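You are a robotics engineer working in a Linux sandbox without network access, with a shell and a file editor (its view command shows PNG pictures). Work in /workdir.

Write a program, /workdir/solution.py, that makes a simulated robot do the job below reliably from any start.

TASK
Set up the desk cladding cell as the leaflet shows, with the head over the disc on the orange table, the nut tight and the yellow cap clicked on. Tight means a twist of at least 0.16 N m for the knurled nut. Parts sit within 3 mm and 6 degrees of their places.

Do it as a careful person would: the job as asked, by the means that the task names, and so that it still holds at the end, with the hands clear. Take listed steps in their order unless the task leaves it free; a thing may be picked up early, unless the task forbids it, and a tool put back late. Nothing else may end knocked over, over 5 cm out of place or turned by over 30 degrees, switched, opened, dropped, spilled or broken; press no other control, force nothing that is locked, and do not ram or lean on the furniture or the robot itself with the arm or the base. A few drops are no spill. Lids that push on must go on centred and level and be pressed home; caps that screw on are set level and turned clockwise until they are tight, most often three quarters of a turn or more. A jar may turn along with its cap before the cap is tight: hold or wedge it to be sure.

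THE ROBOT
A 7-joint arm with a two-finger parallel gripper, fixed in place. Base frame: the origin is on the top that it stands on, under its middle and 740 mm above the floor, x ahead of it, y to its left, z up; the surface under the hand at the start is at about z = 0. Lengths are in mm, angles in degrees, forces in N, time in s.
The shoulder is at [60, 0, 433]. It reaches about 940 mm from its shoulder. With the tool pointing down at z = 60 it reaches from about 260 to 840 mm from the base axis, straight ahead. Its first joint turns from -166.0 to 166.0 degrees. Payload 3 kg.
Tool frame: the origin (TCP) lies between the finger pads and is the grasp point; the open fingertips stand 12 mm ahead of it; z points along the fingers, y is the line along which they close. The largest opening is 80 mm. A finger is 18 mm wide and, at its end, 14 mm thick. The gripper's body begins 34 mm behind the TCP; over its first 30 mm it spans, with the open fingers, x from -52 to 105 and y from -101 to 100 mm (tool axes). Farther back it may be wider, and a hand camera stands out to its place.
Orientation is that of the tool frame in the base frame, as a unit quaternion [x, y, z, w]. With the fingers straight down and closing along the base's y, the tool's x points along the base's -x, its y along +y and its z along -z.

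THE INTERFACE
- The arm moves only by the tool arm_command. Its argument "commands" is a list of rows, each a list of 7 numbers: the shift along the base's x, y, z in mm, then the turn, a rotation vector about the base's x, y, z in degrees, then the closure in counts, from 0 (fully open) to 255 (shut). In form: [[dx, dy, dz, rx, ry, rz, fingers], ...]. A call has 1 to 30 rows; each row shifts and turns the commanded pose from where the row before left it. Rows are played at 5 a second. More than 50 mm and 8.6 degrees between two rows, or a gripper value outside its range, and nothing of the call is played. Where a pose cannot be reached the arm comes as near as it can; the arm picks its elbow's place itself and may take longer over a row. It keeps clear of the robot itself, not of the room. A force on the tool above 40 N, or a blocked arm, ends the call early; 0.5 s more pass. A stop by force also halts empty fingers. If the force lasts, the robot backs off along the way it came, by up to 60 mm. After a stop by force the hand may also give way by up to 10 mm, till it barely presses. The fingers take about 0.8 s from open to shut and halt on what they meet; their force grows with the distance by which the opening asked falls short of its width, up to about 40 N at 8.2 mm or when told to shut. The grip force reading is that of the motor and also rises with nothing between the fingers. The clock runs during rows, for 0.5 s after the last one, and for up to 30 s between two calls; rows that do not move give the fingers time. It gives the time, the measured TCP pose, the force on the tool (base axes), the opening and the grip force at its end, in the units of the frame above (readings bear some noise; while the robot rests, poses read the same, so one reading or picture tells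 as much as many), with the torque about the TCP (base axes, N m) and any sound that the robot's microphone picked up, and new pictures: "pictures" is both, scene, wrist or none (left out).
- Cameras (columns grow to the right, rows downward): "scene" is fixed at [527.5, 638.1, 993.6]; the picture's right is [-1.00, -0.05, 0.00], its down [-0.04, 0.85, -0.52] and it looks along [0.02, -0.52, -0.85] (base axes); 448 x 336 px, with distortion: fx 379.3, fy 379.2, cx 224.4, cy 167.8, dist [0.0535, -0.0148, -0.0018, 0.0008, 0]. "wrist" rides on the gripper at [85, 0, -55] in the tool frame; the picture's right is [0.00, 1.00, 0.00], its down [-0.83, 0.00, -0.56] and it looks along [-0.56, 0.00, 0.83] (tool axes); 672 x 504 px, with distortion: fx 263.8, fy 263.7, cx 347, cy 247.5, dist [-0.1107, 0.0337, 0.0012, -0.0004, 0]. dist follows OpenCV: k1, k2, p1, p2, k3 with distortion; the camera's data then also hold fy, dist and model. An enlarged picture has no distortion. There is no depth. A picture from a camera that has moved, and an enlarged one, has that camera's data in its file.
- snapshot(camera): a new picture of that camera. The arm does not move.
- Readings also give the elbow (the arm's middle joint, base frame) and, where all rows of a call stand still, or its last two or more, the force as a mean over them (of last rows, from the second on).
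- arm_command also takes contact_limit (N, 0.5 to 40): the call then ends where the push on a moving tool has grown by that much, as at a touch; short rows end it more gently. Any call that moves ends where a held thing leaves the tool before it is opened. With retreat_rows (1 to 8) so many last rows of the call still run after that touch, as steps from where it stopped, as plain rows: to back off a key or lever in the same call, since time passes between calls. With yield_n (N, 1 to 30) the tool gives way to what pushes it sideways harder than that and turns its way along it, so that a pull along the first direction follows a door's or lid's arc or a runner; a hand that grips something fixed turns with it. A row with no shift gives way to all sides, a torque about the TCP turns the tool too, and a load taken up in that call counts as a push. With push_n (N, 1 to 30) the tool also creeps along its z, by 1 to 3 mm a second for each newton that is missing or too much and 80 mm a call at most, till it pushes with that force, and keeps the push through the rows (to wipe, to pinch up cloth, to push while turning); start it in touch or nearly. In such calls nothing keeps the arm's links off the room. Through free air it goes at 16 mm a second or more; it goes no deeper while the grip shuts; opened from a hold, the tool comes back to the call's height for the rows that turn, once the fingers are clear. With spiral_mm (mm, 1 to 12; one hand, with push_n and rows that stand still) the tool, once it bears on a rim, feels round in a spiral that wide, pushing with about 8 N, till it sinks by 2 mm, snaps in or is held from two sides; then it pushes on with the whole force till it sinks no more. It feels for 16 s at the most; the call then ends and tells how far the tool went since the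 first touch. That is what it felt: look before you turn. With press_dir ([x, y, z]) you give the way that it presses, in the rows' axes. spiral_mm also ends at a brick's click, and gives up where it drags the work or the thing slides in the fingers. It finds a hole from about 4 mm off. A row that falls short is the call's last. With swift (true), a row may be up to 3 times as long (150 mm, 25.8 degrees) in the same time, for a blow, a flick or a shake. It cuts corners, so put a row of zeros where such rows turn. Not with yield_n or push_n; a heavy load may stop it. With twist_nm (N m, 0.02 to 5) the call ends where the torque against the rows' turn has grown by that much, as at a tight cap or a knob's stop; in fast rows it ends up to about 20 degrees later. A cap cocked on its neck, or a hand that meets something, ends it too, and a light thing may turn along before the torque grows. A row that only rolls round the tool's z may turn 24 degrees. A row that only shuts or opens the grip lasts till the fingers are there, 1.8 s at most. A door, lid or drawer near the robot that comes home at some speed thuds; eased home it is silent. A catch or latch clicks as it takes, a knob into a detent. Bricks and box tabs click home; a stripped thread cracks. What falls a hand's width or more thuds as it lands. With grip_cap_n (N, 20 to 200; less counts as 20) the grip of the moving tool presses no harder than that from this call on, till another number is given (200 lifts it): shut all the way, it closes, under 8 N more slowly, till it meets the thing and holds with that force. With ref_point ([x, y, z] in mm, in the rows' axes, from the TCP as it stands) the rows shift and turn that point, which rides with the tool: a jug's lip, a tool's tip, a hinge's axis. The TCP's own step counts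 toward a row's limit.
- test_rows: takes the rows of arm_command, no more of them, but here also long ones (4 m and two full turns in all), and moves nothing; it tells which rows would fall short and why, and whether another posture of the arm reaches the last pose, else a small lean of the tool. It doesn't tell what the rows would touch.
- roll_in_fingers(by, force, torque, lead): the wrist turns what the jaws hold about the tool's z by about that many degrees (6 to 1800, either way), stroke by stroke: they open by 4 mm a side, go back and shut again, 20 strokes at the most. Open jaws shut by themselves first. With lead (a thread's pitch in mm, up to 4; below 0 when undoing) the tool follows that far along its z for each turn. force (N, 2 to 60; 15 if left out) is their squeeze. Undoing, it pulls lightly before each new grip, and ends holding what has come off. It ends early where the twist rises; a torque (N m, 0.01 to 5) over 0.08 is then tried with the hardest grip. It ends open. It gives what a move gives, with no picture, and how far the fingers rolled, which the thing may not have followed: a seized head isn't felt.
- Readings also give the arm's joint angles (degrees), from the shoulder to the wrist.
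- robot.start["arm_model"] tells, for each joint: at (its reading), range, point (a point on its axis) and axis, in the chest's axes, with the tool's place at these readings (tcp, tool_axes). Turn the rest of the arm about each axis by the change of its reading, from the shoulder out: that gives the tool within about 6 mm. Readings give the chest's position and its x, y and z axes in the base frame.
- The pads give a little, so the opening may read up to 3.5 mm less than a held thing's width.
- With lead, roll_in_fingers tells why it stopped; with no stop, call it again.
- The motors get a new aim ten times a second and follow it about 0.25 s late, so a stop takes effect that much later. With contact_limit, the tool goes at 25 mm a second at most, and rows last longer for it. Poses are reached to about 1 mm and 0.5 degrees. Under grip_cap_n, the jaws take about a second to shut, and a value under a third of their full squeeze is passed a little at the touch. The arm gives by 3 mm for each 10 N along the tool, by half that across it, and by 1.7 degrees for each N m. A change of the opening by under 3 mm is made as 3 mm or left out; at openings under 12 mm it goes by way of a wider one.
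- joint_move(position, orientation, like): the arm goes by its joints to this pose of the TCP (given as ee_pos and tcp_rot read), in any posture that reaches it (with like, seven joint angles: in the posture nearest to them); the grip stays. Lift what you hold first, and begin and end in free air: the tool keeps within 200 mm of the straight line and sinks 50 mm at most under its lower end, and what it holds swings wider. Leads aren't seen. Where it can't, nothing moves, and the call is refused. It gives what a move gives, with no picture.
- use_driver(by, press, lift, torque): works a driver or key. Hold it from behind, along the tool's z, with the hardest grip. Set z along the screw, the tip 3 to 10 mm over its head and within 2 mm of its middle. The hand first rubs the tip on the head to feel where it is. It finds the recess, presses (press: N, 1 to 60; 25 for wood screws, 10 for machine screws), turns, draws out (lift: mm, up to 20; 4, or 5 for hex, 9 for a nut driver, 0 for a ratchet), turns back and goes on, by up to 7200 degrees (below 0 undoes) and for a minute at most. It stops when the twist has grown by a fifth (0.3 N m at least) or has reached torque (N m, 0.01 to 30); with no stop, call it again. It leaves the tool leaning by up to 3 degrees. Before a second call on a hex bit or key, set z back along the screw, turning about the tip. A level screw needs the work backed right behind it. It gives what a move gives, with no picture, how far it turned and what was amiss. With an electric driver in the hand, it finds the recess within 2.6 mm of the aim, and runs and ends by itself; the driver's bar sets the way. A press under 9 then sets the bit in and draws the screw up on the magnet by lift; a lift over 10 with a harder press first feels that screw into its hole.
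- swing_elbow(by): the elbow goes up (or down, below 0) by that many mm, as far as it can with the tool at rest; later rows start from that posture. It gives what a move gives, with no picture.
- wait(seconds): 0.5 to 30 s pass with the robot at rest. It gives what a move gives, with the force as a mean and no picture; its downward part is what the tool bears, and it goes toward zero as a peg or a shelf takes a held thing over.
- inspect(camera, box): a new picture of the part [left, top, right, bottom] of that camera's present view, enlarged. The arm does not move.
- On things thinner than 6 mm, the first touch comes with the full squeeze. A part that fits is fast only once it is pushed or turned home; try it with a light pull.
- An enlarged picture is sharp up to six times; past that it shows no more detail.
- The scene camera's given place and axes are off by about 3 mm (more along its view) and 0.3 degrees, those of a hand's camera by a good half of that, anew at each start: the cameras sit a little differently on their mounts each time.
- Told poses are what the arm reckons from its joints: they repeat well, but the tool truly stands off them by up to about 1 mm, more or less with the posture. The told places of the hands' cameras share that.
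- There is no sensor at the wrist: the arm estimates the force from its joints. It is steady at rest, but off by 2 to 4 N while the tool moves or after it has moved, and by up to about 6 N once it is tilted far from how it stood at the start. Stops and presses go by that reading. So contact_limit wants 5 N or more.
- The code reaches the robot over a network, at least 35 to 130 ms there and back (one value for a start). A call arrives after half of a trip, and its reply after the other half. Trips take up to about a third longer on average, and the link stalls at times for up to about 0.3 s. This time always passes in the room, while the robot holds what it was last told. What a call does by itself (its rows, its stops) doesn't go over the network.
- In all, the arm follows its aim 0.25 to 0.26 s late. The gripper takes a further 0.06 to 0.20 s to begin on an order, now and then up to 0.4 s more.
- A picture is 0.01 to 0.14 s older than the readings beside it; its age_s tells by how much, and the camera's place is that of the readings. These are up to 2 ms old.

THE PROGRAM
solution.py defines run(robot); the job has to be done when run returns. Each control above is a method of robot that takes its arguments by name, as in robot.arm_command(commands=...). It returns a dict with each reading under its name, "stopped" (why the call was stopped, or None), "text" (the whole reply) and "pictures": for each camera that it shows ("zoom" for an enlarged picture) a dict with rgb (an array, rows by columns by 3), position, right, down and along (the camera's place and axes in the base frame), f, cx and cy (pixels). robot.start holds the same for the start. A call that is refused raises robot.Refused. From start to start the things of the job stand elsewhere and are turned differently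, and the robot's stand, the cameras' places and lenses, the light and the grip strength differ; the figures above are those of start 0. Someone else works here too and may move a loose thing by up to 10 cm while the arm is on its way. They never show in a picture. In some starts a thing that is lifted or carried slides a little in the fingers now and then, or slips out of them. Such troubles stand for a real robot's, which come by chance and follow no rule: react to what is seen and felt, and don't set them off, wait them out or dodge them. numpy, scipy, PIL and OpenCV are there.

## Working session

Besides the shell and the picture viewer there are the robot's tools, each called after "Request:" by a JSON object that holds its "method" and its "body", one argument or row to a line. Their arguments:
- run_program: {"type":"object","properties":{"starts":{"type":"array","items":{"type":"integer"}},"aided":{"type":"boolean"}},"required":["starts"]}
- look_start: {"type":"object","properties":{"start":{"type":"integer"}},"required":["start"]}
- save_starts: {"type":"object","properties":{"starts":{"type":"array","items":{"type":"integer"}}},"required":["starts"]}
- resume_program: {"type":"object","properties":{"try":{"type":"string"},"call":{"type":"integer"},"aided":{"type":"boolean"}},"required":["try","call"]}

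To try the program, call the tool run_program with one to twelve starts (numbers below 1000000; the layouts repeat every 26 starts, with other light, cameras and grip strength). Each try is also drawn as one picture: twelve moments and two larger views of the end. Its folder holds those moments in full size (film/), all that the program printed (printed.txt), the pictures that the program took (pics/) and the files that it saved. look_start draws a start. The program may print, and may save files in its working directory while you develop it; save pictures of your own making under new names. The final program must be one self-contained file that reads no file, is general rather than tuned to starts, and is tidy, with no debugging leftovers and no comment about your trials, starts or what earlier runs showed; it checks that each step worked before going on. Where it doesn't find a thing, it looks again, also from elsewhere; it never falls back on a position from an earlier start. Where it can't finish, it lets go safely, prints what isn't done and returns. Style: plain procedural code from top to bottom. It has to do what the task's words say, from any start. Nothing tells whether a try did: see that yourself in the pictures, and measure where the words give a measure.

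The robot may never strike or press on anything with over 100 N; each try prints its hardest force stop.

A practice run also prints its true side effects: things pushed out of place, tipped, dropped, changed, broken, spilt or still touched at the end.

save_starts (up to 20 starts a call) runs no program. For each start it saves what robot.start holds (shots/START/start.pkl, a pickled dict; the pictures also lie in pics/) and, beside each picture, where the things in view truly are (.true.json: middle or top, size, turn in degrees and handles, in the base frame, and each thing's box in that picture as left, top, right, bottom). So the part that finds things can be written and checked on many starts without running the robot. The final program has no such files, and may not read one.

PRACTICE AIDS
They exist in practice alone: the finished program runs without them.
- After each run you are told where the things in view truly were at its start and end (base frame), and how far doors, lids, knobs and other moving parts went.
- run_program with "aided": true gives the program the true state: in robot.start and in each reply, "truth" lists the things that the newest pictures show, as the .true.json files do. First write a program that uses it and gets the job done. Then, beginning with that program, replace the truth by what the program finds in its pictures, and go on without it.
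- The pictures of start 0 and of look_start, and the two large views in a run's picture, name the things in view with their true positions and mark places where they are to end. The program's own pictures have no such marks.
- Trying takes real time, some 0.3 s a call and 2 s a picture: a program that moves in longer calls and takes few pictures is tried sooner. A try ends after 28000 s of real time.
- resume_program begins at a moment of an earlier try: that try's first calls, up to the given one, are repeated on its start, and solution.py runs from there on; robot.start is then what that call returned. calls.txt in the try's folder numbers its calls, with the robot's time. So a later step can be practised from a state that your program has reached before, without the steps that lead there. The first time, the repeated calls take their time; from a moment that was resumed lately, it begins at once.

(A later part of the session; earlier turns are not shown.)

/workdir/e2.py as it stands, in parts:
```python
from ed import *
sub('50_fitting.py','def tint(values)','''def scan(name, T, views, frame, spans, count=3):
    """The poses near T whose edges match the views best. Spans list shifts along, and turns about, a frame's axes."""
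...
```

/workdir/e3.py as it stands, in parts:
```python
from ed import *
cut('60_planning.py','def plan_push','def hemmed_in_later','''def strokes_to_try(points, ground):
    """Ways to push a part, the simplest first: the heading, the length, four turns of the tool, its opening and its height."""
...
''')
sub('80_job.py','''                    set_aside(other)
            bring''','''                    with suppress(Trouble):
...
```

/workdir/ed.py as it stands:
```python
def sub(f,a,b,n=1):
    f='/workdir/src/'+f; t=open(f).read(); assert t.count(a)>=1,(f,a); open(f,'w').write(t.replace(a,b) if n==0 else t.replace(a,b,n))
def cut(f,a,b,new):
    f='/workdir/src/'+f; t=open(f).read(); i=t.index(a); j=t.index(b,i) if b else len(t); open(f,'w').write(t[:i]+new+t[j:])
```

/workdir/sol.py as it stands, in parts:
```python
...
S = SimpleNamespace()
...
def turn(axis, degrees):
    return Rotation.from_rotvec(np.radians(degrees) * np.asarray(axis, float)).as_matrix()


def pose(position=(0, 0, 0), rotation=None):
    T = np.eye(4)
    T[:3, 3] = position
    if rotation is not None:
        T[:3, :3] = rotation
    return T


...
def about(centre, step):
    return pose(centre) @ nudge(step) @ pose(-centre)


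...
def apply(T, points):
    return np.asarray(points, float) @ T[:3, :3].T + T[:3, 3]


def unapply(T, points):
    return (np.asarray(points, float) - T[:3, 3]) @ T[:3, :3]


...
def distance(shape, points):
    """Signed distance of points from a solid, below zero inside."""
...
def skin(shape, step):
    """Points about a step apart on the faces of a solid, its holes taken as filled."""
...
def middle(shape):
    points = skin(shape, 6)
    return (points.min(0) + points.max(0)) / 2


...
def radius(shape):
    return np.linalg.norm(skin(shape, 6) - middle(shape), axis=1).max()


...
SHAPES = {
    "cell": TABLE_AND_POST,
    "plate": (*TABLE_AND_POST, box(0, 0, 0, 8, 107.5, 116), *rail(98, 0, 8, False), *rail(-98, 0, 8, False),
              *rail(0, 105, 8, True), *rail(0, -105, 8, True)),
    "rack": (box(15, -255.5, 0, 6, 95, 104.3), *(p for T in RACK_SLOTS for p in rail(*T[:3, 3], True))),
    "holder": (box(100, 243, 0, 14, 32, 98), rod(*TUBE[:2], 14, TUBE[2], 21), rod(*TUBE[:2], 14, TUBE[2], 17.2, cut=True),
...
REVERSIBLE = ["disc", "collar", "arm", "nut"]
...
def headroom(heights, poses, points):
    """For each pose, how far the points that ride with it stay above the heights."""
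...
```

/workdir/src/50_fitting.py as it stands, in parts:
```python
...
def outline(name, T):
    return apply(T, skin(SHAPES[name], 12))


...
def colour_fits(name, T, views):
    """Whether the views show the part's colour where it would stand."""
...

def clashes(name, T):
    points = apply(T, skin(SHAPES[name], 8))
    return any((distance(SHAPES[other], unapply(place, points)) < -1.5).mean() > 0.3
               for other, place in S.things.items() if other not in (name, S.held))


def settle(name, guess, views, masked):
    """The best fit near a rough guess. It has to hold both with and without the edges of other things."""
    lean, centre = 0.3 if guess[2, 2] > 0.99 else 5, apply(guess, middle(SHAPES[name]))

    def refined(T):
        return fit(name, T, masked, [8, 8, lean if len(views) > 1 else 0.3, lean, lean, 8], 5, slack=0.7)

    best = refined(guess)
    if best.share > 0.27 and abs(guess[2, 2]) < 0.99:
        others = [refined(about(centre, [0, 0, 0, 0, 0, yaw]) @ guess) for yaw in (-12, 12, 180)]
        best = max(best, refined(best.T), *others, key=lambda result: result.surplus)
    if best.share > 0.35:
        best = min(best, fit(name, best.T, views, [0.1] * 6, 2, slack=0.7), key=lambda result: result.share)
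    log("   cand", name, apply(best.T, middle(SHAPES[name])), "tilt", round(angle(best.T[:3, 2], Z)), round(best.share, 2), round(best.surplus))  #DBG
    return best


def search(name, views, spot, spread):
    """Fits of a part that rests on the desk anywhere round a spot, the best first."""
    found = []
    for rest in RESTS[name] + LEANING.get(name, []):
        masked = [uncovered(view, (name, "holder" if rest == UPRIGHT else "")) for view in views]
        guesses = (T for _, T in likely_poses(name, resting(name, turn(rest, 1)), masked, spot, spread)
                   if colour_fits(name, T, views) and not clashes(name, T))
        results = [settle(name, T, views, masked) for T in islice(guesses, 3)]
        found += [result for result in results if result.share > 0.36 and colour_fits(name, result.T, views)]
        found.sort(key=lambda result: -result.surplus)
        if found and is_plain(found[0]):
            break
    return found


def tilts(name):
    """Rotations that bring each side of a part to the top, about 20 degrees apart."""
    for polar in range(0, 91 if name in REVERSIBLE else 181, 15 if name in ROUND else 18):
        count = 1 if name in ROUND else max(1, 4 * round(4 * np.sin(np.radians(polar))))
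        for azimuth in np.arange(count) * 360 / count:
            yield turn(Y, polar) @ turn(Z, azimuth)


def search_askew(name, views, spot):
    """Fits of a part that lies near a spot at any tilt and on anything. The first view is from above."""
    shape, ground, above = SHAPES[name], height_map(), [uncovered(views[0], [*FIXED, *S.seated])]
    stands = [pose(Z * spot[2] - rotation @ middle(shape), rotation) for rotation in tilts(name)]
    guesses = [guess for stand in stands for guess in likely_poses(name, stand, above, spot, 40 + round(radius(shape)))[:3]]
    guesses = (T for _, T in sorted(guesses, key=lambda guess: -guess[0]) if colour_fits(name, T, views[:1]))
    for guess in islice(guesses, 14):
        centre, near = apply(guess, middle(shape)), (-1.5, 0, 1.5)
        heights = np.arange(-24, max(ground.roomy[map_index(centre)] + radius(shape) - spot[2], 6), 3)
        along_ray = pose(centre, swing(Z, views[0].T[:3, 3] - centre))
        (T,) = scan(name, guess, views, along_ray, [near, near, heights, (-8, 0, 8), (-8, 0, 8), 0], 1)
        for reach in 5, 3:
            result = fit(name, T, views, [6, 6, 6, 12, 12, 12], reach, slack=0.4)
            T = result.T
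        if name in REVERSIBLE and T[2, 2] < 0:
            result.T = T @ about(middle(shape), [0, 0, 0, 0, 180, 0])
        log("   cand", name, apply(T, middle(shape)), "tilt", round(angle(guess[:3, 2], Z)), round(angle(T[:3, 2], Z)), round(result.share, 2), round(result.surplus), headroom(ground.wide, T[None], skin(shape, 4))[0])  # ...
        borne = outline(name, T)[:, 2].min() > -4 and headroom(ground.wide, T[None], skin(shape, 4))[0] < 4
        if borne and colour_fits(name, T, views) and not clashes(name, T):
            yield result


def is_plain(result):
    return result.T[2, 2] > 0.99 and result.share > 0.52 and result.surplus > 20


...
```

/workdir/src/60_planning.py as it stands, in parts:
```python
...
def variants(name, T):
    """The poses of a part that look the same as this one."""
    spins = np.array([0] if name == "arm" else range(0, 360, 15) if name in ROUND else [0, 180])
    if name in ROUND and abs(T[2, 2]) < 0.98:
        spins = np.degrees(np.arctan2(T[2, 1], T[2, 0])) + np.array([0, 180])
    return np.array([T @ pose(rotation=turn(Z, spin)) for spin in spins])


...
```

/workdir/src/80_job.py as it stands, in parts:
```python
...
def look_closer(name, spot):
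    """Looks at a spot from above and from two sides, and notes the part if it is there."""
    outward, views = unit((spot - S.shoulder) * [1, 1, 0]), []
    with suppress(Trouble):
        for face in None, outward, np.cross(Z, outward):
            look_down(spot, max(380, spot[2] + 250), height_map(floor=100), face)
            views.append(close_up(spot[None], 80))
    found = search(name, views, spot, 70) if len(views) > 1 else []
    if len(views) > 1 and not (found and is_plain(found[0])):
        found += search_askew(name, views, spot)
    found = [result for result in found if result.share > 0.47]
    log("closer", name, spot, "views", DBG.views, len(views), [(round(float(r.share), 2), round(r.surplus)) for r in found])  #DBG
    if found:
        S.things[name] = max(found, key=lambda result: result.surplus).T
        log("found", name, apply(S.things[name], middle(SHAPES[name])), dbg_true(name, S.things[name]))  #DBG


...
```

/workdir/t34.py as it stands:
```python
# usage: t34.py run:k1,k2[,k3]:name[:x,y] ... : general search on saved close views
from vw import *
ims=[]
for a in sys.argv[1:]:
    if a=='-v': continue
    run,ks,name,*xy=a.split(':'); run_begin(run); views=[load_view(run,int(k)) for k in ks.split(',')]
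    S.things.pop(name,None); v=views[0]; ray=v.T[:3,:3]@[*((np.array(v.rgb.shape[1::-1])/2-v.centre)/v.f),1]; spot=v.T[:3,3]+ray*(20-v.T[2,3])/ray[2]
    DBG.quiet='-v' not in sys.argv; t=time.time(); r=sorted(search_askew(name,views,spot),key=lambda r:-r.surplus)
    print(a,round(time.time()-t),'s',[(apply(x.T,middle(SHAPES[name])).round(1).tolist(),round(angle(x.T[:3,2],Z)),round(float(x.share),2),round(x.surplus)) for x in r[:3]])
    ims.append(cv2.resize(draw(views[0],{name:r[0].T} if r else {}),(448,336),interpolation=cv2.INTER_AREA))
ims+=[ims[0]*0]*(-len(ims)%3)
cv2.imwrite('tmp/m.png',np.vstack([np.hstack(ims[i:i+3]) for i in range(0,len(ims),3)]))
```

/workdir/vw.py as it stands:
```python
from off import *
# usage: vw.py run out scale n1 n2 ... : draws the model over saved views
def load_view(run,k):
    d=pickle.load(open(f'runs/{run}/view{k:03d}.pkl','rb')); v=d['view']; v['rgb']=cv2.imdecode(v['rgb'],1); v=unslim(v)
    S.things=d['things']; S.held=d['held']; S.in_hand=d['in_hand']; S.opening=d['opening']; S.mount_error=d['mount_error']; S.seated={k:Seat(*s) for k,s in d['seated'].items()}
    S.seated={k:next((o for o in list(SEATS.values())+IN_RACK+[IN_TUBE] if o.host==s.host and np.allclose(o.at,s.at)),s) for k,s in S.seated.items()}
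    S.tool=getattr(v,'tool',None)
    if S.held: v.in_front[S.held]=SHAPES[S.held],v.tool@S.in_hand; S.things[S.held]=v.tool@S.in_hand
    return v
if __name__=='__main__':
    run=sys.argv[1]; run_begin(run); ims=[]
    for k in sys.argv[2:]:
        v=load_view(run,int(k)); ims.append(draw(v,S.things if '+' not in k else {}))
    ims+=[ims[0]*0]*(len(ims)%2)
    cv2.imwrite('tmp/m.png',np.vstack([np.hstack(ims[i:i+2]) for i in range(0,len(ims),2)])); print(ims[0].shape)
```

```bash
cd /workdir; python3 lg.py '024_*' 'FORCED|novelt|closer|found|FOUND|FAILED|RECOV|TROUBLE|push|guess' 30:5000 | grep -v "^[0-9]* guess.*TRUE-EST \[-\?[0-2]\.[0-9]* -\?[0-2]\.[0-9]* -\?[0-2]\." | cut -c1-170 | awk 'BEGIN{c=0} /^==/{c=0} {if(c++<26)print}'
```

```text
== 024_start0
33 guess lens [663.33 81.64 22.19] 0.51 63.33 TRUE-EST [-0.3 1.4 3.8] tilt 0/0.2
60 closer lens [663.33 81.64 22.19] views 22 3 [(0.54 56)]
60 found lens [663.66 82.81 22.14] TRUE-EST [-0.7 0.2 3.9] tilt 0/0.1
89 FORCED DROP block [415.9 1.9 189.4] cell [-18.47 -54.08] TRUE-EST [415. 2. 44.] tilt 0/0.0
102 closer block [422.13 13.26 50.] views 29 3 []
129 guess block [773.34 173.75 13.28] 0.4 -12.1 TRUE-EST [-358.3 -171.7 42.7] tilt 0/173.3
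146 closer block [773.34 173.75 13.28] views 38 3 [(0.5 17)]
146 found block [769.09 181.46 6.09] TRUE-EST [-354.1 -179.5 49.9] tilt 0/176.9
146 REFOUND block TRUE-EST [-354.1 -179.5 49.9] tilt 0/176.9
146 TROUBLE there is no way to take the block
195 guess block [741.1 127.66 22.19] 0.76 264.89 TRUE-EST [-326.1 -125.7 33.8] tilt 0/83.1
212 closer block [741.1 127.66 22.19] views 47 3 []
212 guess block [773.18 173.58 13.69] 0.37 -22.84 TRUE-EST [-358.2 -171.6 42.3] tilt 0/175.6
236 closer block [773.18 173.58 13.69] views 50 3 [(0.56 45) (0.5 18)]
236 found block [763.33 188.18 5.7] TRUE-EST [-348.3 -186.2 50.3] tilt 0/176.2
236 TROUBLE there is no way to take the block
284 guess block [565.22 -65.52 12.53] 0.39 -33.39 TRUE-EST [-150.2 67.5 43.5] tilt 0/173.3
298 closer block [565.22 -65.52 12.53] views 59 3 []
298 novelties [(array([431. 2.]) 0.397) (array([545. 64.]) 0.069) (array([535. 20.]) 0.061) (array([493. 114.]) 0.058) (array([697. 170.]) 0.041) (array([1017. 476.]) 0.0
319 closer block [431.3 2.19 20.] views 62 3 []
339 closer block [545.3 64.19 20.] views 65 3 []
360 closer block [535.3 20.19 20.] views 68 3 [(0.49 26)]
360 found block [549.68 -28.08 24.97] TRUE-EST [-134.7 30.1 31.] tilt 0/80.9
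360 TROUBLE there is no way to take the block
401 novelties [(array([431. -2.]) 0.396) (array([541. 66.]) 0.078) (array([541. 14.]) 0.07) (array([493. 116.]) 0.068) (array([421. 96.]) 0.04) (array([585. -44.]) 0.035)
== 024_start11
69 FORCED DROP body [647.3 101.1 188.8] cell [75.33 279.34] TRUE-EST [91.9 -204. -2.] tilt 90/0.0
90 novelties [(array([113. -194.]) 0.307) (array([455. -64.]) 0.041) (array([579. 90.]) 0.04) (array([673. 94.]) 0.03) (array([385. -34.]) 0.029) (array([269. -62.]) 0.02
103 closer body [112.77 -193.89 20.] views 30 3 [(0.64 184) (0.62 167) (0.62 162) (0.62 166)]
103 found body [92.34 -203.99 21.48] TRUE-EST [-0.3 -0. 0.5] tilt 90/90.1
103 REFOUND body TRUE-EST [-0.3 -0. 0.5] tilt 90/90.1
103 TROUBLE there is no way to take the body
151 novelties [(array([113. -194.]) 0.305) (array([575. 90.]) 0.039) (array([463. -50.]) 0.031) (array([201. -148.]) 0.029) (array([305. -254.]) 0.029) (array([341. -216.
163 closer body [112.77 -193.89 20.] views 39 3 [(0.63 176) (0.61 157) (0.6 148) (0.61 159)]
163 found body [92.36 -204.11 21.24] TRUE-EST [-0.4 0.1 0.8] tilt 90/90.1
163 TROUBLE there is no way to take the body
207 guess body [86.02 -198.91 22.11] 0.44 -2.3 TRUE-EST [6. -5.1 -0.1] tilt 90/81.9
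221 closer body [86.02 -198.91 22.11] views 48 3 [(0.54 77) (0.5 39) (0.52 64) (0.5 46) (0.51 54)]
221 found body [92.41 -203.97 20.92] TRUE-EST [-0.4 -0. 1.1] tilt 90/90.5
221 TROUBLE there is no way to take the body
263 novelties [(array([113. -194.]) 0.302) (array([577. 90.]) 0.049) (array([261. -48.]) 0.045) (array([463. -48.]) 0.037) (array([413. -98.]) 0.033) (array([393. -176.])
278 closer body [112.77 -193.89 20.] views 57 3 [(0.63 172) (0.62 165) (0.6 142) (0.61 154)]
278 found body [92.47 -204.04 21.42] TRUE-EST [-0.5 0. 0.6] tilt 90/90.1
278 TROUBLE there is no way to take the body
324 guess body [86.32 -199.29 23.2] 0.44 -2.52 TRUE-EST [5.7 -4.7 -1.2] tilt 90/80.7
337 closer body [86.32 -199.29 23.2] views 66 3 [(0.56 92) (0.55 89) (0.53 68) (0.54 78)]
337 found body [92.59 -204.2 21.83] TRUE-EST [-0.6 0.2 0.2] tilt 90/90.3
337 TROUBLE there is no way to take the body
376 novelties [(array([111. -194.]) 0.308) (array([455. -60.]) 0.046) (array([577. 88.]) 0.044) (array([489. 42.]) 0.019) (array([235. -180.]) 0.019) (array([519. 26.]) 0
392 closer body [110.77 -193.89 20.] views 75 3 [(0.63 171) (0.62 161) (0.61 155) (0.62 159)]
392 found body [92.63 -204.15 21.25] TRUE-EST [-0.6 0.2 0.7] tilt 90/90.0
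== 024_start12
71 FORCED DROP lens [411.3 197. 159.] cell [-108.28 30.68] TRUE-EST [387.9 221. -4.] tilt 90/0.0
107 closer lens [386.08 218.96 16.58] views 30 3 [(0.56 110) (0.56 104) (0.55 104)]
107 found lens [386.9 220.11 17.61] TRUE-EST [1.1 0.9 0.4] tilt 90/88.9
107 REFOUND lens TRUE-EST [1.1 0.9 0.4] tilt 90/88.9
150 RECOVERED lens
181 FORCED DROP collar [675.6 196.7 113.7] cell [79.7 216.79] TRUE-EST [556. 198. 6.] tilt 90/0.0
207 novelties [(array([558. 191.]) 0.309) (array([456. 401.]) 0.188) (array([466. -41.]) 0.073) (array([334. 95.]) 0.061) (array([544. 85.]) 0.056) (array([608. 105.]) 0.
218 closer collar [557.82 191.4 20.] views 48 3 [(0.58 108)]
218 found collar [555.48 197.7 17.65] TRUE-EST [0.5 0.3 -0.6] tilt 90/89.5
218 REFOUND collar TRUE-EST [0.5 0.3 -0.6] tilt 90/89.5
218 push collar [615.53 199.09 16.29] [554.73 285.92 16.29] tight [125. 100. 0. 0. 0. -0.1 78. 3.5] [0. 0.]
266 novelties [(array([512. 265.]) 0.362) (array([456. 403.]) 0.196) (array([556. 177.]) 0.136) (array([538. 71.]) 0.043) (array([700. 251.]) 0.035) (array([754. 307.]) 0
276 closer collar [511.82 265.4 20.] views 58 3 [(0.58 111)]
276 found collar [500.94 276.03 15.4] TRUE-EST [1.1 1. 0.6] tilt 90/89.3
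276 TROUBLE there is no way to take the collar
312 novelties [(array([512. 265.]) 0.352) (array([454. 403.]) 0.185) (array([552. 181.]) 0.15) (array([600. 99.]) 0.039) (array([334. 95.]) 0.038) (array([556. 53.]) 0.03
325 closer collar [511.82 265.4 20.] views 67 3 [(0.61 136)]
325 found collar [500.87 276.1 16.07] TRUE-EST [1.1 0.9 -0.1] tilt 90/89.4
325 TROUBLE there is no way to take the collar
359 novelties [(array([514. 265.]) 0.351) (array([454. 403.]) 0.196) (array([552. 181.]) 0.143) (array([742. 233.]) 0.036) (array([442. 331.]) 0.035) (array([406. 195.]) 
370 closer collar [513.82 265.4 20.] views 76 3 [(0.59 119)]
370 found collar [500.96 275.91 15.78] TRUE-EST [1. 1.1 0.2] tilt 90/89.0
370 TROUBLE there is no way to take the collar
403 guess collar [666.77 124.14 21.05] 0.5 52.69 TRUE-EST [-164.8 152.9 -5.] tilt 90/83.0
415 closer collar [666.77 124.14 21.05] views 85 3 []
== 024_start2
79 FORCED DROP collar [324.7 -223.3 129.] cell [-86.17 75.14] TRUE-EST [328. -77. 0.] tilt 0/0.0
97 REFOUND collar TRUE-EST [0.8 -0.3 0.2] tilt 0/0.2
128 RECOVERED collar
161 FORCED DROP body [432.5 -202.3 153.1] cell [-107.4 182.57] TRUE-EST [460.9 -258. 0.] tilt 180/0.0
171 closer body [497.46 -250.26 99.81] views 41 3 [(0.72 222)]
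171 found body [461.03 -258.37 24.19] TRUE-EST [-0. 0.4 -0.2] tilt 180/179.9
171 REFOUND body TRUE-EST [-0. 0.4 -0.2] tilt 180/179.9
171 TROUBLE there is no way to take the body
211 closer body [497.46 -250.26 99.81] views 46 3 [(0.71 219)]
211 found body [461.01 -258.41 23.99] TRUE-EST [-0. 0.4 0.] tilt 180/179.9
211 TROUBLE there is no way to take the body
250 closer body [497.46 -250.26 99.81] views 51 3 [(0.71 218)]
250 found body [461.05 -258.4 24.04] TRUE-EST [-0.1 0.4 -0.] tilt 180/179.9
250 TROUBLE there is no way to take the body
290 closer body [497.46 -250.26 99.81] views 56 3 [(0.72 226)]
290 found body [461.18 -258.16 24.27] TRUE-EST [-0.2 0.2 -0.3] tilt 180/179.9
290 TROUBLE there is no way to take the body
328 closer body [497.46 -250.26 99.81] views 61 3 [(0.72 226)]
328 found body [461.09 -258.48 24.2] TRUE-EST [-0.1 0.5 -0.2] tilt 180/179.9
328 TROUBLE there is no way to take the body
368 closer body [497.46 -250.26 99.81] views 66 3 [(0.71 217)]
368 found body [461.25 -258.37 24.36] TRUE-EST [-0.3 0.4 -0.4] tilt 180/179.9
368 TROUBLE there is no way to take the body
407 closer body [497.46 -250.26 99.81] views 71 3 [(0.72 226)]
407 found body [461.33 -258.68 24.41] TRUE-EST [-0.3 0.7 -0.4] tilt 180/179.9
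== 024_start3
73 FORCED DROP cap [521.4 -210.7 181.8] cell [-49.88 121.82] TRUE-EST [939. -402. 0.] tilt 180/0.0
95 REFOUND cap TRUE-EST [-0.1 1. -0.] tilt 180/0.1
95 TROUBLE there is no way to take the cap
148 TROUBLE there is no way to take the cap
199 TROUBLE there is no way to take the cap
254 guess cap [941.25 -404.02 11.48] 0.49 7.57 TRUE-EST [-2.2 2. -3.5] tilt 180/178.2
268 closer cap [941.25 -404.02 11.48] views 48 3 [(0.72 183)]
268 found cap [939.17 -403.27 8.05] TRUE-EST [-0.2 1.3 -0.] tilt 180/0.1
268 TROUBLE there is no way to take the cap
323 guess cap [941.04 -404.06 12.55] 0.48 6.12 TRUE-EST [-2. 2.1 -4.5] tilt 180/179.2
338 closer cap [941.04 -404.06 12.55] views 57 3 [(0.71 180)]
338 found cap [939.2 -403.19 8.05] TRUE-EST [-0.2 1.2 -0.1] tilt 180/0.1
338 TROUBLE there is no way to take the cap
394 TROUBLE there is no way to take the cap
447 TROUBLE there is no way to take the cap
501 TROUBLE there is no way to take the cap
556 TROUBLE there is no way to take the cap
611 TROUBLE there is no way to take the cap
662 TROUBLE there is no way to take the cap
717 TROUBLE there is no way to take the cap
748 FAILED cap the cap could not be put in its place
== 024_start5
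62 closer nozzle [304.22 426.63 26.4] views 22 3 [(0.58 110) (0.57 102)]
62 found nozzle [304.43 427. 25.83] TRUE-EST [-1.4 -1. 2.2] tilt 101/101.7
81 closer cap [266.23 528.66 7.84] views 25 3 [(0.76 193)]
81 found cap [266.08 528.94 7.89] TRUE-EST [-0.1 -0.9 0.1] tilt 0/0.0
110 FORCED DROP body [384.6 219. 121.3] cell [74.66 -31.74] TRUE-EST [361.9 174. 6.] tilt 90/0.0
127 novelties [(array([367. 190.]) 0.479) (array([371. 276.]) 0.065) (array([293. 338.]) 0.046) (array([319. 274.]) 0.033) (array([349. 348.]) 0.029) (array([213. 168.]) 
138 closer body [366.51 190.38 20.] views 36 3 [(0.65 174) (0.67 196) (0.61 144)]
138 found body [362.85 174.26 29.08] TRUE-EST [-0.8 -0.3 0.9] tilt 90/89.9
138 REFOUND body TRUE-EST [-0.8 -0.3 0.9] tilt 90/89.9
138 TROUBLE there is no way to take the body
168 novelties [(array([365. 190.]) 0.482) (array([369. 274.]) 0.061) (array([347. 350.]) 0.037) (array([217. 160.]) 0.037) (array([273. 156.]) 0.035) (array([303. 334.]) 
177 closer body [364.51 190.38 20.] views 45 3 [(0.67 191) (0.62 151) (0.65 177)]
177 found body [362.94 174.2 29.29] TRUE-EST [-0.9 -0.2 0.7] tilt 90/90.0
177 TROUBLE there is no way to take the body
204 novelties [(array([365. 190.]) 0.476) (array([367. 274.]) 0.058) (array([409. 302.]) 0.042) (array([415. 582.]) 0.039) (array([263. 154.]) 0.034) (array([325. 44.]) 0
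214 closer body [364.51 190.38 20.] views 54 3 [(0.67 188) (0.6 132) (0.63 156)]
214 found body [362.92 174.12 29.03] TRUE-EST [-0.9 -0.1 1.] tilt 90/89.9
214 TROUBLE there is no way to take the body
245 novelties [(array([365. 190.]) 0.479) (array([371. 278.]) 0.069) (array([339. 42.]) 0.046) (array([241. 150.]) 0.045) (array([311. 94.]) 0.043) (array([393. 38.]) 0.0
255 closer body [364.51 190.38 20.] views 63 3 [(0.64 170) (0.65 178) (0.64 170)]
255 found body [362.83 174.06 29.] TRUE-EST [-0.8 -0.1 1.] tilt 90/89.9
255 TROUBLE there is no way to take the body
284 novelties [(array([365. 190.]) 0.481) (array([407. 300.]) 0.079) (array([217. 170.]) 0.052) (array([415. 580.]) 0.052) (array([313. 44.]) 0.044) (array([347. 344.]) 0
296 closer body [364.51 190.38 20.] views 72 3 [(0.64 168) (0.61 142) (0.66 181)]
296 found body [362.88 174.06 28.66] TRUE-EST [-0.9 -0.1 1.3] tilt 90/90.1
== 024_start7
79 FORCED DROP nut [623.5 285.4 124.] cell [-23.88 -73.86] TRUE-EST [623.8 285. 44.5] tilt 0/0.0
100 novelties [(array([628. 284.]) 0.295) (array([188. 294.]) 0.11) (array([574. 358.]) 0.064) (array([502. 358.]) 0.048) (array([442. 222.]) 0.042) (array([216. 414.]) 0
110 closer nut [627.61 284.38 20.] views 30 3 [(0.72 158) (0.71 154)]
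110 found nut [624.43 285.02 51.63] TRUE-EST [-0.4 -0. 0.4] tilt 0/2.5
110 REFOUND nut TRUE-EST [-0.4 -0. 0.4] tilt 0/2.5
150 RECOVERED nut
176 FORCED DROP cap [324.4 374.4 154.9] cell [63.09 225.79] TRUE-EST [425. 5. 0.] tilt 180/0.0
194 REFOUND cap TRUE-EST [0.2 0.7 -0.] tilt 180/0.1
229 RECOVERED cap
256 FORCED DROP block [540.1 306.6 213.3] cell [-2.76 9.62] TRUE-EST [540. 307. 44.] tilt 0/0.0
268 closer block [591.6 287.59 50.] views 59 3 []
295 guess block [501.22 409.17 27.69] 0.61 123.14 TRUE-EST [38.8 -102.2 28.3] tilt 0/85.8
313 closer block [501.22 409.17 27.69] views 68 3 []
313 guess block [223.25 416.83 15.27] 0.38 -30.6 TRUE-EST [316.8 -109.8 40.7] tilt 0/178.4
338 closer block [223.25 416.83 15.27] views 71 3 []
338 novelties [(array([532. 316.]) 0.386) (array([10. 336.]) 0.196) (array([180. 438.]) 0.168) (array([188. 294.]) 0.108) (array([708. 312.]) 0.055) (array([602. 398.]) 0
366 closer block [531.61 316.38 20.] views 74 3 []
384 closer block [9.61 336.38 20.] views 77 3 []
399 closer block [179.61 438.38 20.] views 80 3 []
418 closer block [187.61 294.38 20.] views 83 3 []
449 guess block [600.32 431.36 22.] 0.66 76.78 TRUE-EST [-60.3 -124.4 34.] tilt 0/104.3
459 closer block [600.32 431.36 22.] views 91 3 []
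477 guess block [398.86 324.94 28.] 0.38 -18.74 TRUE-EST [141.1 -17.9 28.] tilt 0/88.0
485 closer block [398.86 324.94 28.] views 95 3 []
502 guess block [104.88 220.91 12.] 0.37 -14.34 TRUE-EST [435.1 86.1 44.] tilt 0/171.7
== 024_start9
71 FORCED DROP body [376.4 448.5 198.9] cell [117.2 147.92] TRUE-EST [375.9 448. 14.] tilt 0/0.0
87 novelties [(array([407. 444.]) 0.441) (array([377. 468.]) 0.441) (array([351. 202.]) 0.092) (array([399. 362.]) 0.082) (array([313. 328.]) 0.073) (array([163. 392.]) 0
103 closer body [407.3 444.3 20.] views 30 3 [(0.71 271) (0.72 282) (0.49 47)]
103 found body [376.4 448.45 36.97] TRUE-EST [-0.4 -0.5 1.] tilt 0/0.7
103 REFOUND body TRUE-EST [-0.4 -0.5 1.] tilt 0/0.7
140 RECOVERED body
166 FORCED DROP arm [352.4 372.5 202.2] cell [93.02 71.47] TRUE-EST [341. 368. 93.] tilt 22/0.0
178 closer arm [277.79 338.42 133.] views 44 3 []
205 novelties [(array([375. 374.]) 0.315) (array([433. 384.]) 0.297) (array([427. 432.]) 0.296) (array([333. 350.]) 0.289) (array([45. 520.]) 0.288) (array([145. 728.]) 0
221 closer arm [375.3 374.3 20.] views 53 3 []
245 closer arm [433.3 384.3 20.] views 56 3 []
265 closer arm [427.3 432.3 20.] views 59 3 []
283 closer arm [333.3 350.3 20.] views 62 3 []
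326 guess arm [392.79 362.88 22.] 0.65 35.0 TRUE-EST [-51.8 5.1 82.] tilt 22/97.0
335 closer arm [392.79 362.88 22.] views 71 3 []
373 FAILED arm the arm is nowhere to be seen
```

```bash
cd /workdir && cat t33.py; python3 t33.py 2>&1 | cut -c1-200 | tail -50
```

```text
import glob,re,sys,numpy as np
for f in sorted(sum((glob.glob(f'/workdir/runs/{p}/log.txt') for p in sys.argv[1:]),[])):
    g=None; last=[]
    for l in open(f):
        m=re.match(r'\[(\d+)s \d+r\]\s+(.*)',l)
        if not m: continue
        t,s=int(m[1]),m[2]
        if s.startswith('. '):
            p=np.array(re.match(r'\. \[(.*?)\]',s)[1].split(','),float); last.append((t,p,re.search(r'op (\S+)',s)[1],'left the tool' in s))
        if s.startswith('grip '): g=last[-1]; n=len(last)
        if 'slipped in' in s and g:
            print(f.split('/')[-2],s.split()[2],'dt',t-g[0],'calls',len(last)-n,'from',g[1].round(),'prev',last[-2][1].round(),'now',last[-1][1].round(),'op',last[-1][2],last[-1][3])
```

```bash
cd /workdir && python3 t33.py '01*' '02[0-2]*' 2>&1 | cut -c1-200 | tail -50
```

```text
012_start8 nozzle dt 7 calls 4 from [674.  46.  75.] prev [641. 248. 137.] now [554. 410. 135.] op 0.0 True
017_start4 disc dt 3 calls 3 from [305. 497.  20.] prev [305. 497. 105.] now [302. 461. 131.] op 0.0 True
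017_start5 block dt 3 calls 2 from [252. 422.  20.] prev [251. 421.  60.] now [277. 396. 103.] op 0.0 True
017_start5 block dt 3 calls 2 from [263. 410.  20.] prev [263. 410.  59.] now [279. 389.  92.] op 1.5 True
017_start5 body dt 2 calls 1 from [ 86. 433.  38.] prev [ 86. 433.  38.] now [ 86. 433.  78.] op 10.8 True
017_start8 nozzle dt 5 calls 4 from [672.  45.  66.] prev [671.  45. 194.] now [672.  45. 241.] op 0.0 True
017_start8 nozzle dt 5 calls 5 from [668.  45.  65.] prev [667.  45. 240.] now [642. 228. 208.] op 0.0 True
017_start8 lens dt 1 calls 1 from [412. 221.  31.] prev [412. 221.  31.] now [412. 221.  71.] op 4.9 True
018_start8 nozzle dt 3 calls 3 from [672.  45.  65.] prev [671.  45. 149.] now [644. 226. 136.] op 0.0 True
018_start8 nozzle dt 3 calls 2 from [440. 338.  25.] prev [440. 338.  65.] now [433. 330.  75.] op 0.0 True
018_start8 nozzle dt 4 calls 2 from [558. 499.  21.] prev [558. 499.  60.] now [526. 450.  63.] op 0.0 True
019_start1 collar dt 8 calls 3 from [271. 734.  21.] prev [397. 557. 177.] now [393. 356. 226.] op 0.0 True
019_start5 nozzle dt 13 calls 6 from [347. 429.  20.] prev [410. 562. 189.] now [411. 562. 184.] op 19.2 True
019_start5 nut dt 1 calls 1 from [159. 408.  14.] prev [159. 408.  14.] now [159. 408.  51.] op 0.0 True
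019_start8 nozzle dt 5 calls 2 from [829. 250. 106.] prev [829. 249. 200.] now [695. 191. 268.] op 30.4 True
021_start13 nut dt 5 calls 2 from [329. 779.  18.] prev [329. 779.  57.] now [182. 687.  46.] op 0.0 True
022_start1 collar dt 1 calls 1 from [271. 735.  21.] prev [271. 735.  21.] now [272. 736.  61.] op 0.0 True
022_start1 lens dt 3 calls 2 from [380. 694.  30.] prev [380. 694.  70.] now [399. 654. 140.] op 0.0 True
022_start1 guard dt 1 calls 1 from [326.  79.  43.] prev [326.  79.  43.] now [326.  79.  78.] op 0.0 True
022_start17 arm dt 2 calls 1 from [299. 633.  15.] prev [299. 633.  15.] now [299. 633.  55.] op 9.9 True
022_start17 nut dt 1 calls 1 from [174. 706.  14.] prev [174. 706.  14.] now [173. 706.  51.] op 0.0 True
022_start17 guard dt 1 calls 1 from [325. 179.  42.] prev [325. 179.  42.] now [325. 179.  78.] op 0.0 True
022_start17 guard dt 2 calls 1 from [336. 123.  56.] prev [336. 123.  56.] now [336. 123.  86.] op 0.0 True
022_start4 block dt 3 calls 3 from [477. 368.  20.] prev [477. 367. 105.] now [478. 368. 106.] op 2.0 True
022_start4 arm dt 2 calls 2 from [281. 687.  16.] prev [281. 687.  55.] now [282. 689.  97.] op 0.0 True
```

```bash
cd /workdir && python3 t34.py 024_start0:27,28,29:block 024_start7:57,58,59:block 024_start9:60,61,62:arm 024_start5:34,35,36:body 024_start12:56,57,58:collar 024_start11:28,29,30:body -v | grep -v "0\.[0-3][0-9]* -" | cut -c1-200
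```

```text
[0s 5r]    cand block [360.1   43.41   4.94] tilt 90 93 0.5 16 -67.56
[0s 5r]    cand block [360.07  43.39   4.92] tilt 90 93 0.5 17 -67.54
[0s 6r]    cand block [355.52  36.57 -12.81] tilt 72 65 0.59 32 -70.1
[0s 7r]    cand block [354.95  36.08 -13.03] tilt 72 65 0.61 34 -69.88
[0s 8r]    cand block [415.2    1.48  54.4 ] tilt 0 1 0.68 277 -2.07
024_start0:27,28,29:block 8 s []
[0s 15r]    cand block [636.67 284.06  14.17] tilt 90 101 0.53 26 -58.13
[0s 15r]    cand block [636.6  284.09  14.32] tilt 90 101 0.54 27 -57.94
[0s 16r]    cand block [637.05 316.59  13.77] tilt 90 100 0.5 18 -58.62
[0s 16r]    cand block [637.08 316.66  13.71] tilt 90 100 0.5 17 -58.5
024_start7:57,58,59:block 8 s [([545.3, 345.5, 102.0], 73, 0.2, -221), ([545.4, 345.5, 101.8], 73, 0.2, -222)]
024_start9:60,61,62:arm 11 s [([339.5, 365.0, 92.0], 7, 0.37, -60), ([283.3, 390.0, 20.2], 87, 0.28, -63), ([283.9, 387.8, 21.2], 80, 0.26, -77)]
[0s 28r]    cand body [362.83 174.24  29.01] tilt 90 90 0.66 184 -36.69
[0s 28r]    cand body [362.83 174.3   29.02] tilt 105 90 0.62 146 -36.71
[0s 29r]    cand body [362.86 174.28  29.19] tilt 75 90 0.67 194 -36.57
[0s 31r]    cand body [379.83 170.76  33.97] tilt 60 69 0.41 -34 -10.19
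024_start5:34,35,36:body 6 s [([362.9, 174.3, 29.2], 90, 0.67, 194), ([362.8, 174.2, 29.0], 90, 0.66, 184), ([362.8, 174.3, 29.0], 90, 0.62, 146)]
[0s 34r]    cand collar [500.99 276.07  15.87] tilt 90 91 0.6 124 -1.24
024_start12:56,57,58:collar 4 s [([501.0, 276.1, 15.9], 89, 0.6, 124), ([504.2, 272.4, 18.7], 72, 0.26, -165), ([503.8, 272.5, 19.7], 72, 0.25, -169)]
[0s 38r]    cand body [  92.37 -204.     21.44] tilt 90 90 0.62 163 -118.05
[0s 39r]    cand body [  92.34 -204.01   21.4 ] tilt 75 90 0.61 158 -119.38
[0s 39r]    cand body [  92.37 -204.     21.49] tilt 105 90 0.63 176 -118.22
024_start11:28,29,30:body 7 s [([92.4, -204.0, 21.5], 90, 0.63, 176), ([92.4, -204.0, 21.4], 90, 0.62, 163), ([92.3, -204.0, 21.4], 90, 0.61, 158)]
```

View /workdir/tmp/m.png

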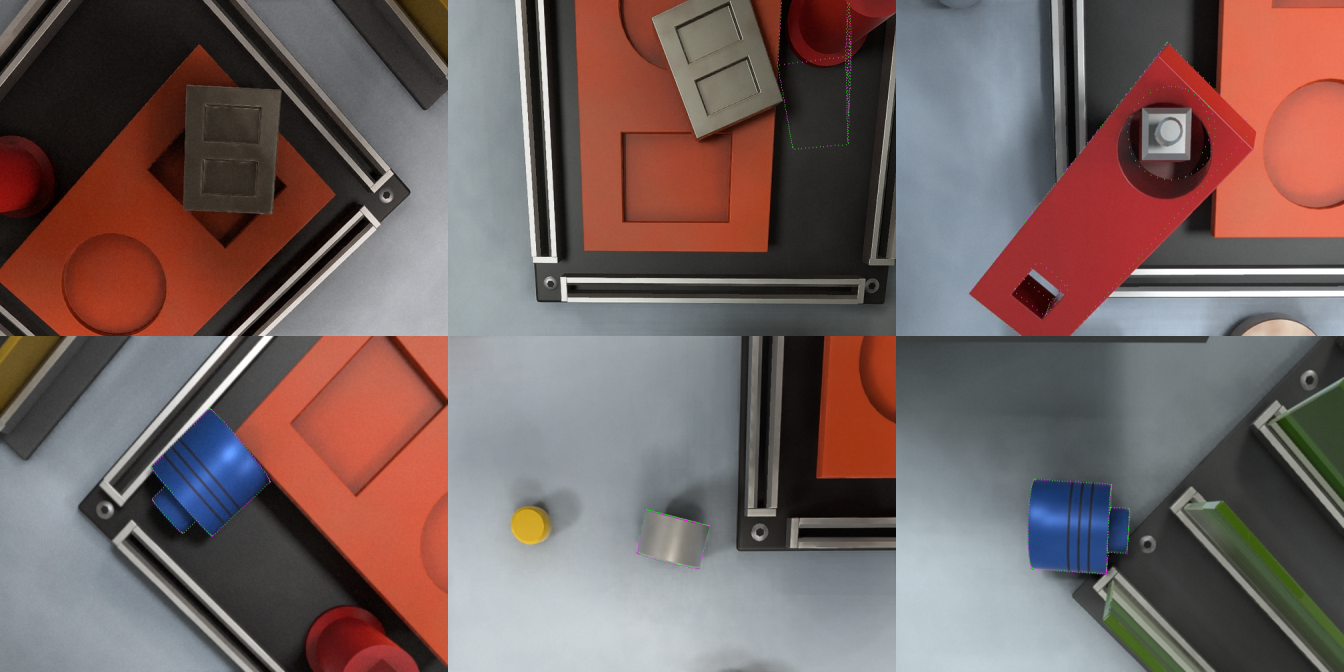

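```bash
cd /workdir && python3 - <<'EOF'
from ed import *
cut('50_fitting.py','def clashes','def settle','''def clashes(name, T):
    """Whether a part in this pose would lie well within the desk or another thing."""
    points = apply(T, skin(SHAPES[name], 8))
    return points[:, 2].min() < -4 or any((distance(SHAPES[other], unapply(place, points)) < -3).mean() > 0.2
                                          for other, place in S.things.items() if other not in (name, S.held))


''')
sub('50_fitting.py','''        found += [result for result in results if result.share > 0.36 and colour_fits(name, result.T, views)]''','''        found += [result for result in results if result.share > 0.36 and colour_fits(name, result.T, views)]''')
sub('50_fitting.py','''    guesses = (T for _, T in sorted(guesses, key=lambda guess: -guess[0]) if colour_fits(name, T, views[:1]))
    for guess in islice(guesses, 14):''','''    guesses = (T for _, T in sorted(guesses, key=lambda guess: -guess[0])
               if np.linalg.norm(apply(T, middle(shape)) - spot) < 30 + radius(shape) / 2 and colour_fits(name, T, views[:1]))
    for guess in islice(guesses, 16):''')
sub('50_fitting.py','''spot, 40 + round(radius(shape)))[:3]]''','''spot, 40 + round(radius(shape)))[:6]]''')
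sub('50_fitting.py','''        if name in REVERSIBLE and T[2, 2] < 0:
            result.T = T @ about(middle(shape), [0, 0, 0, 0, 180, 0])
''','''        result.T = reversed_end(name, T) if name in REVERSIBLE and T[2, 2] < 0 else T
''')
sub('50_fitting.py','''        borne = outline(name, T)[:, 2].min() > -4 and headroom(ground.wide, T[None], skin(shape, 4))[0] < 4
        if borne and colour_fits(name, T, views) and not clashes(name, T):''','''        if headroom(ground.wide, T[None], skin(shape, 4))[0] < 4 and colour_fits(name, T, views):''')
sub('50_fitting.py','''def tilts(name):''','''def upended(name, T):
    return T @ about(middle(SHAPES[name]), [0, 0, 0, 0, 180, 0])


def tilts(name):''')
sub('50_fitting.py','reversed_end','upended')
sub('60_planning.py','''    return np.array([T @ pose(rotation=turn(Z, spin)) for spin in spins])''','''    poses = [T @ pose(rotation=turn(Z, spin)) for spin in spins]
    return np.array(poses + [upended(name, other) for other in poses if name in REVERSIBLE and T[2, 2] < 0.3])''')
sub('80_job.py','''    found = [result for result in found if result.share > 0.47]''','''    found = [result for result in found if result.share > 0.5 and not clashes(name, result.T)]''')
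sub('80_job.py','''    found = search(name, views, spot, 70) if len(views) > 1 else []
    if len(views) > 1 and not (found and is_plain(found[0])):
        found += search_askew(name, views, spot)
''','''    found = [*search(name, views, spot, 70), *search_askew(name, views, spot)] if len(views) > 1 else []
''')
EOF
python3 build.py; python3 t34.py 024_start0:27,28,29:block 024_start7:57,58,59:block 024_start7:72,73,74:block 024_start9:60,61,62:arm 024_start9:51,52,53:arm 024_start0:20,21,22:lens 024_start0:48,49,50:block 024_start0:66,67,68:block 024_start0:36,37,38:block| cut -c1-200;  python3 lg.py '024_start0' 'FORCED|closer|found|FOUND|FAILED|RECOV|TROUBLE|push' 400:5000 | cut -c1-150 | head -40
```

```text
024_start0:27,28,29:block 11 s [([417.2, 1.7, 50.6], 150, 0.43, -15), ([416.9, -0.3, 49.3], 150, 0.38, -43), ([417.3, -1.1, 46.5], 154, 0.35, -61)]
024_start7:57,58,59:block 8 s [([550.9, 312.7, 21.9], 95, 0.56, 37), ([552.4, 311.0, 20.8], 94, 0.52, 25), ([555.1, 308.1, 23.7], 91, 0.52, 23)]
024_start7:72,73,74:block 8 s [([540.2, 306.5, 53.4], 178, 0.69, 139), ([540.0, 306.9, 53.2], 176, 0.65, 118), ([531.2, 314.2, 40.0], 88, 0.46, 6)]
024_start9:60,61,62:arm 20 s [([339.5, 365.0, 92.0], 7, 0.37, -60), ([358.7, 333.9, -4.8], 72, 0.25, -60), ([283.3, 390.0, 20.2], 87, 0.28, -63)]
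024_start9:51,52,53:arm 15 s [([364.0, 394.0, 33.9], 75, 0.31, -75), ([361.7, 391.4, 36.3], 72, 0.28, -99), ([330.4, 329.2, -0.8], 53, 0.14, -110)]
024_start0:20,21,22:lens 5 s [([663.5, 82.1, 25.9], 0, 0.66, 147), ([662.9, 82.1, 26.5], 2, 0.59, 97), ([667.6, 79.0, 22.4], 22, 0.43, -12)]
024_start0:48,49,50:block 12 s [([784.2, 181.9, 6.7], 86, 0.52, 37), ([784.1, 182.0, 6.7], 86, 0.52, 37), ([764.3, 177.8, -0.5], 160, 0.31, -23)]
024_start0:66,67,68:block 12 s [([561.0, 42.1, 27.6], 174, 0.48, 16), ([561.0, 42.1, 27.6], 174, 0.48, 16), ([576.9, 13.5, 21.2], 67, 0.47, 8)]
024_start0:36,37,38:block 9 s [([771.1, 161.3, 12.0], 87, 0.47, 13), ([786.8, 181.2, 1.1], 86, 0.47, 11), ([786.8, 181.2, 1.1], 86, 0.47, 11)]
== 024_start0
415 closer block [431.3 -1.81 20.] views 77 3 []
434 closer block [541.3 66.19 20.] views 80 3 []
456 closer block [541.3 14.19 20.] views 83 3 [(0.5 35)]
456 found block [577.51 14.32 35.85] TRUE-EST [-162.5 -12.3 20.1] tilt 0/66.6
522 TROUBLE the block is not where it was
557 closer block [739.17 125.36 22.12] views 100 3 []
576 closer block [774.4 172.23 10.55] views 103 3 [(0.47 8)]
576 found block [769.5 173.06 6.94] TRUE-EST [-354.5 -171.1 49.1] tilt 0/178.3
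576 TROUBLE there is no way to take the block
638 closer block [775.27 172.68 10.58] views 112 3 [(0.52 20)]
638 found block [769.31 181.95 6.01] TRUE-EST [-354.3 -180. 50.] tilt 0/179.4
638 TROUBLE there is no way to take the block
705 closer block [759.52 183.07 12.02] views 121 3 [(0.56 35) (0.51 17)]
705 found block [769.11 182.35 5.16] TRUE-EST [-354.1 -180.3 50.8] tilt 0/179.0
705 TROUBLE there is no way to take the block
769 closer block [736.73 123.05 21.59] views 130 3 []
792 closer block [773.34 173.11 11.91] views 133 3 [(0.53 24)]
792 found block [769.2 181.36 6.65] TRUE-EST [-354.2 -179.4 49.4] tilt 0/178.5
792 TROUBLE there is no way to take the block
854 closer block [430.05 -6.83 20.] views 142 3 [(0.68 282) (0.78 186) (0.78 185) (0.78 185)]
854 found block [414.5 1.78 53.19] TRUE-EST [0.5 0.2 2.8] tilt 0/0.9
896 RECOVERED block
921 FORCED DROP nut [534.6 106.3 148.8] cell [-8.08 102.45] TRUE-EST [592.8 124. 6.5] tilt 90/0.0
954 closer nut [594.36 121.92 13.41] views 160 3 [(0.48 19)]
954 found nut [597.09 119.64 14.3] TRUE-EST [-4.1 4.4 -0.3] tilt 90/88.1
954 REFOUND nut TRUE-EST [-4.1 4.4 -0.3] tilt 90/88.1
954 push nut [579.52 102.07 16.08] [612.04 134.6 16.08] tight [45. 40. 180. 0. 0. -0.1 0. 3.5] [0.41 0.4]
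1016 closer nut [735.64 -71.25 13.54] views 170 3 []
1024 closer nut [622.6 141.23 13.91] views 173 3 [(0.52 40)]
1024 found nut [618.18 144.69 14.33] TRUE-EST [-1.2 1.3 -1.3] tilt 90/88.8
1024 push nut [615.31 160.94 16.07] [602.12 235.78 16.07] tight [100. 70. 90. 0. 0. -0.1 78. 3.5] [0. 0.]
1081 closer nut [600.89 202.44 14.17] views 183 3 [(0.5 27) (0.5 28) (0.49 22)]
1081 found nut [600.41 203.37 13.48] TRUE-EST [-0.4 0.6 -0.5] tilt 90/88.7
1081 TROUBLE there is no way to take the nut
1123 closer nut [600.91 202.55 14.24] views 192 3 [(0.47 12) (0.49 25)]
1123 found nut [600.9 203.4 12.88] TRUE-EST [-0.9 0.6 0.1] tilt 90/88.8
1123 TROUBLE there is no way to take the nut
1166 closer nut [600.98 202.41 14.] views 201 3 [(0.49 25) (0.49 21) (0.5 31)]
1166 found nut [600.65 202.94 13.85] TRUE-EST [-0.7 1.1 -0.9] tilt 90/89.1
```

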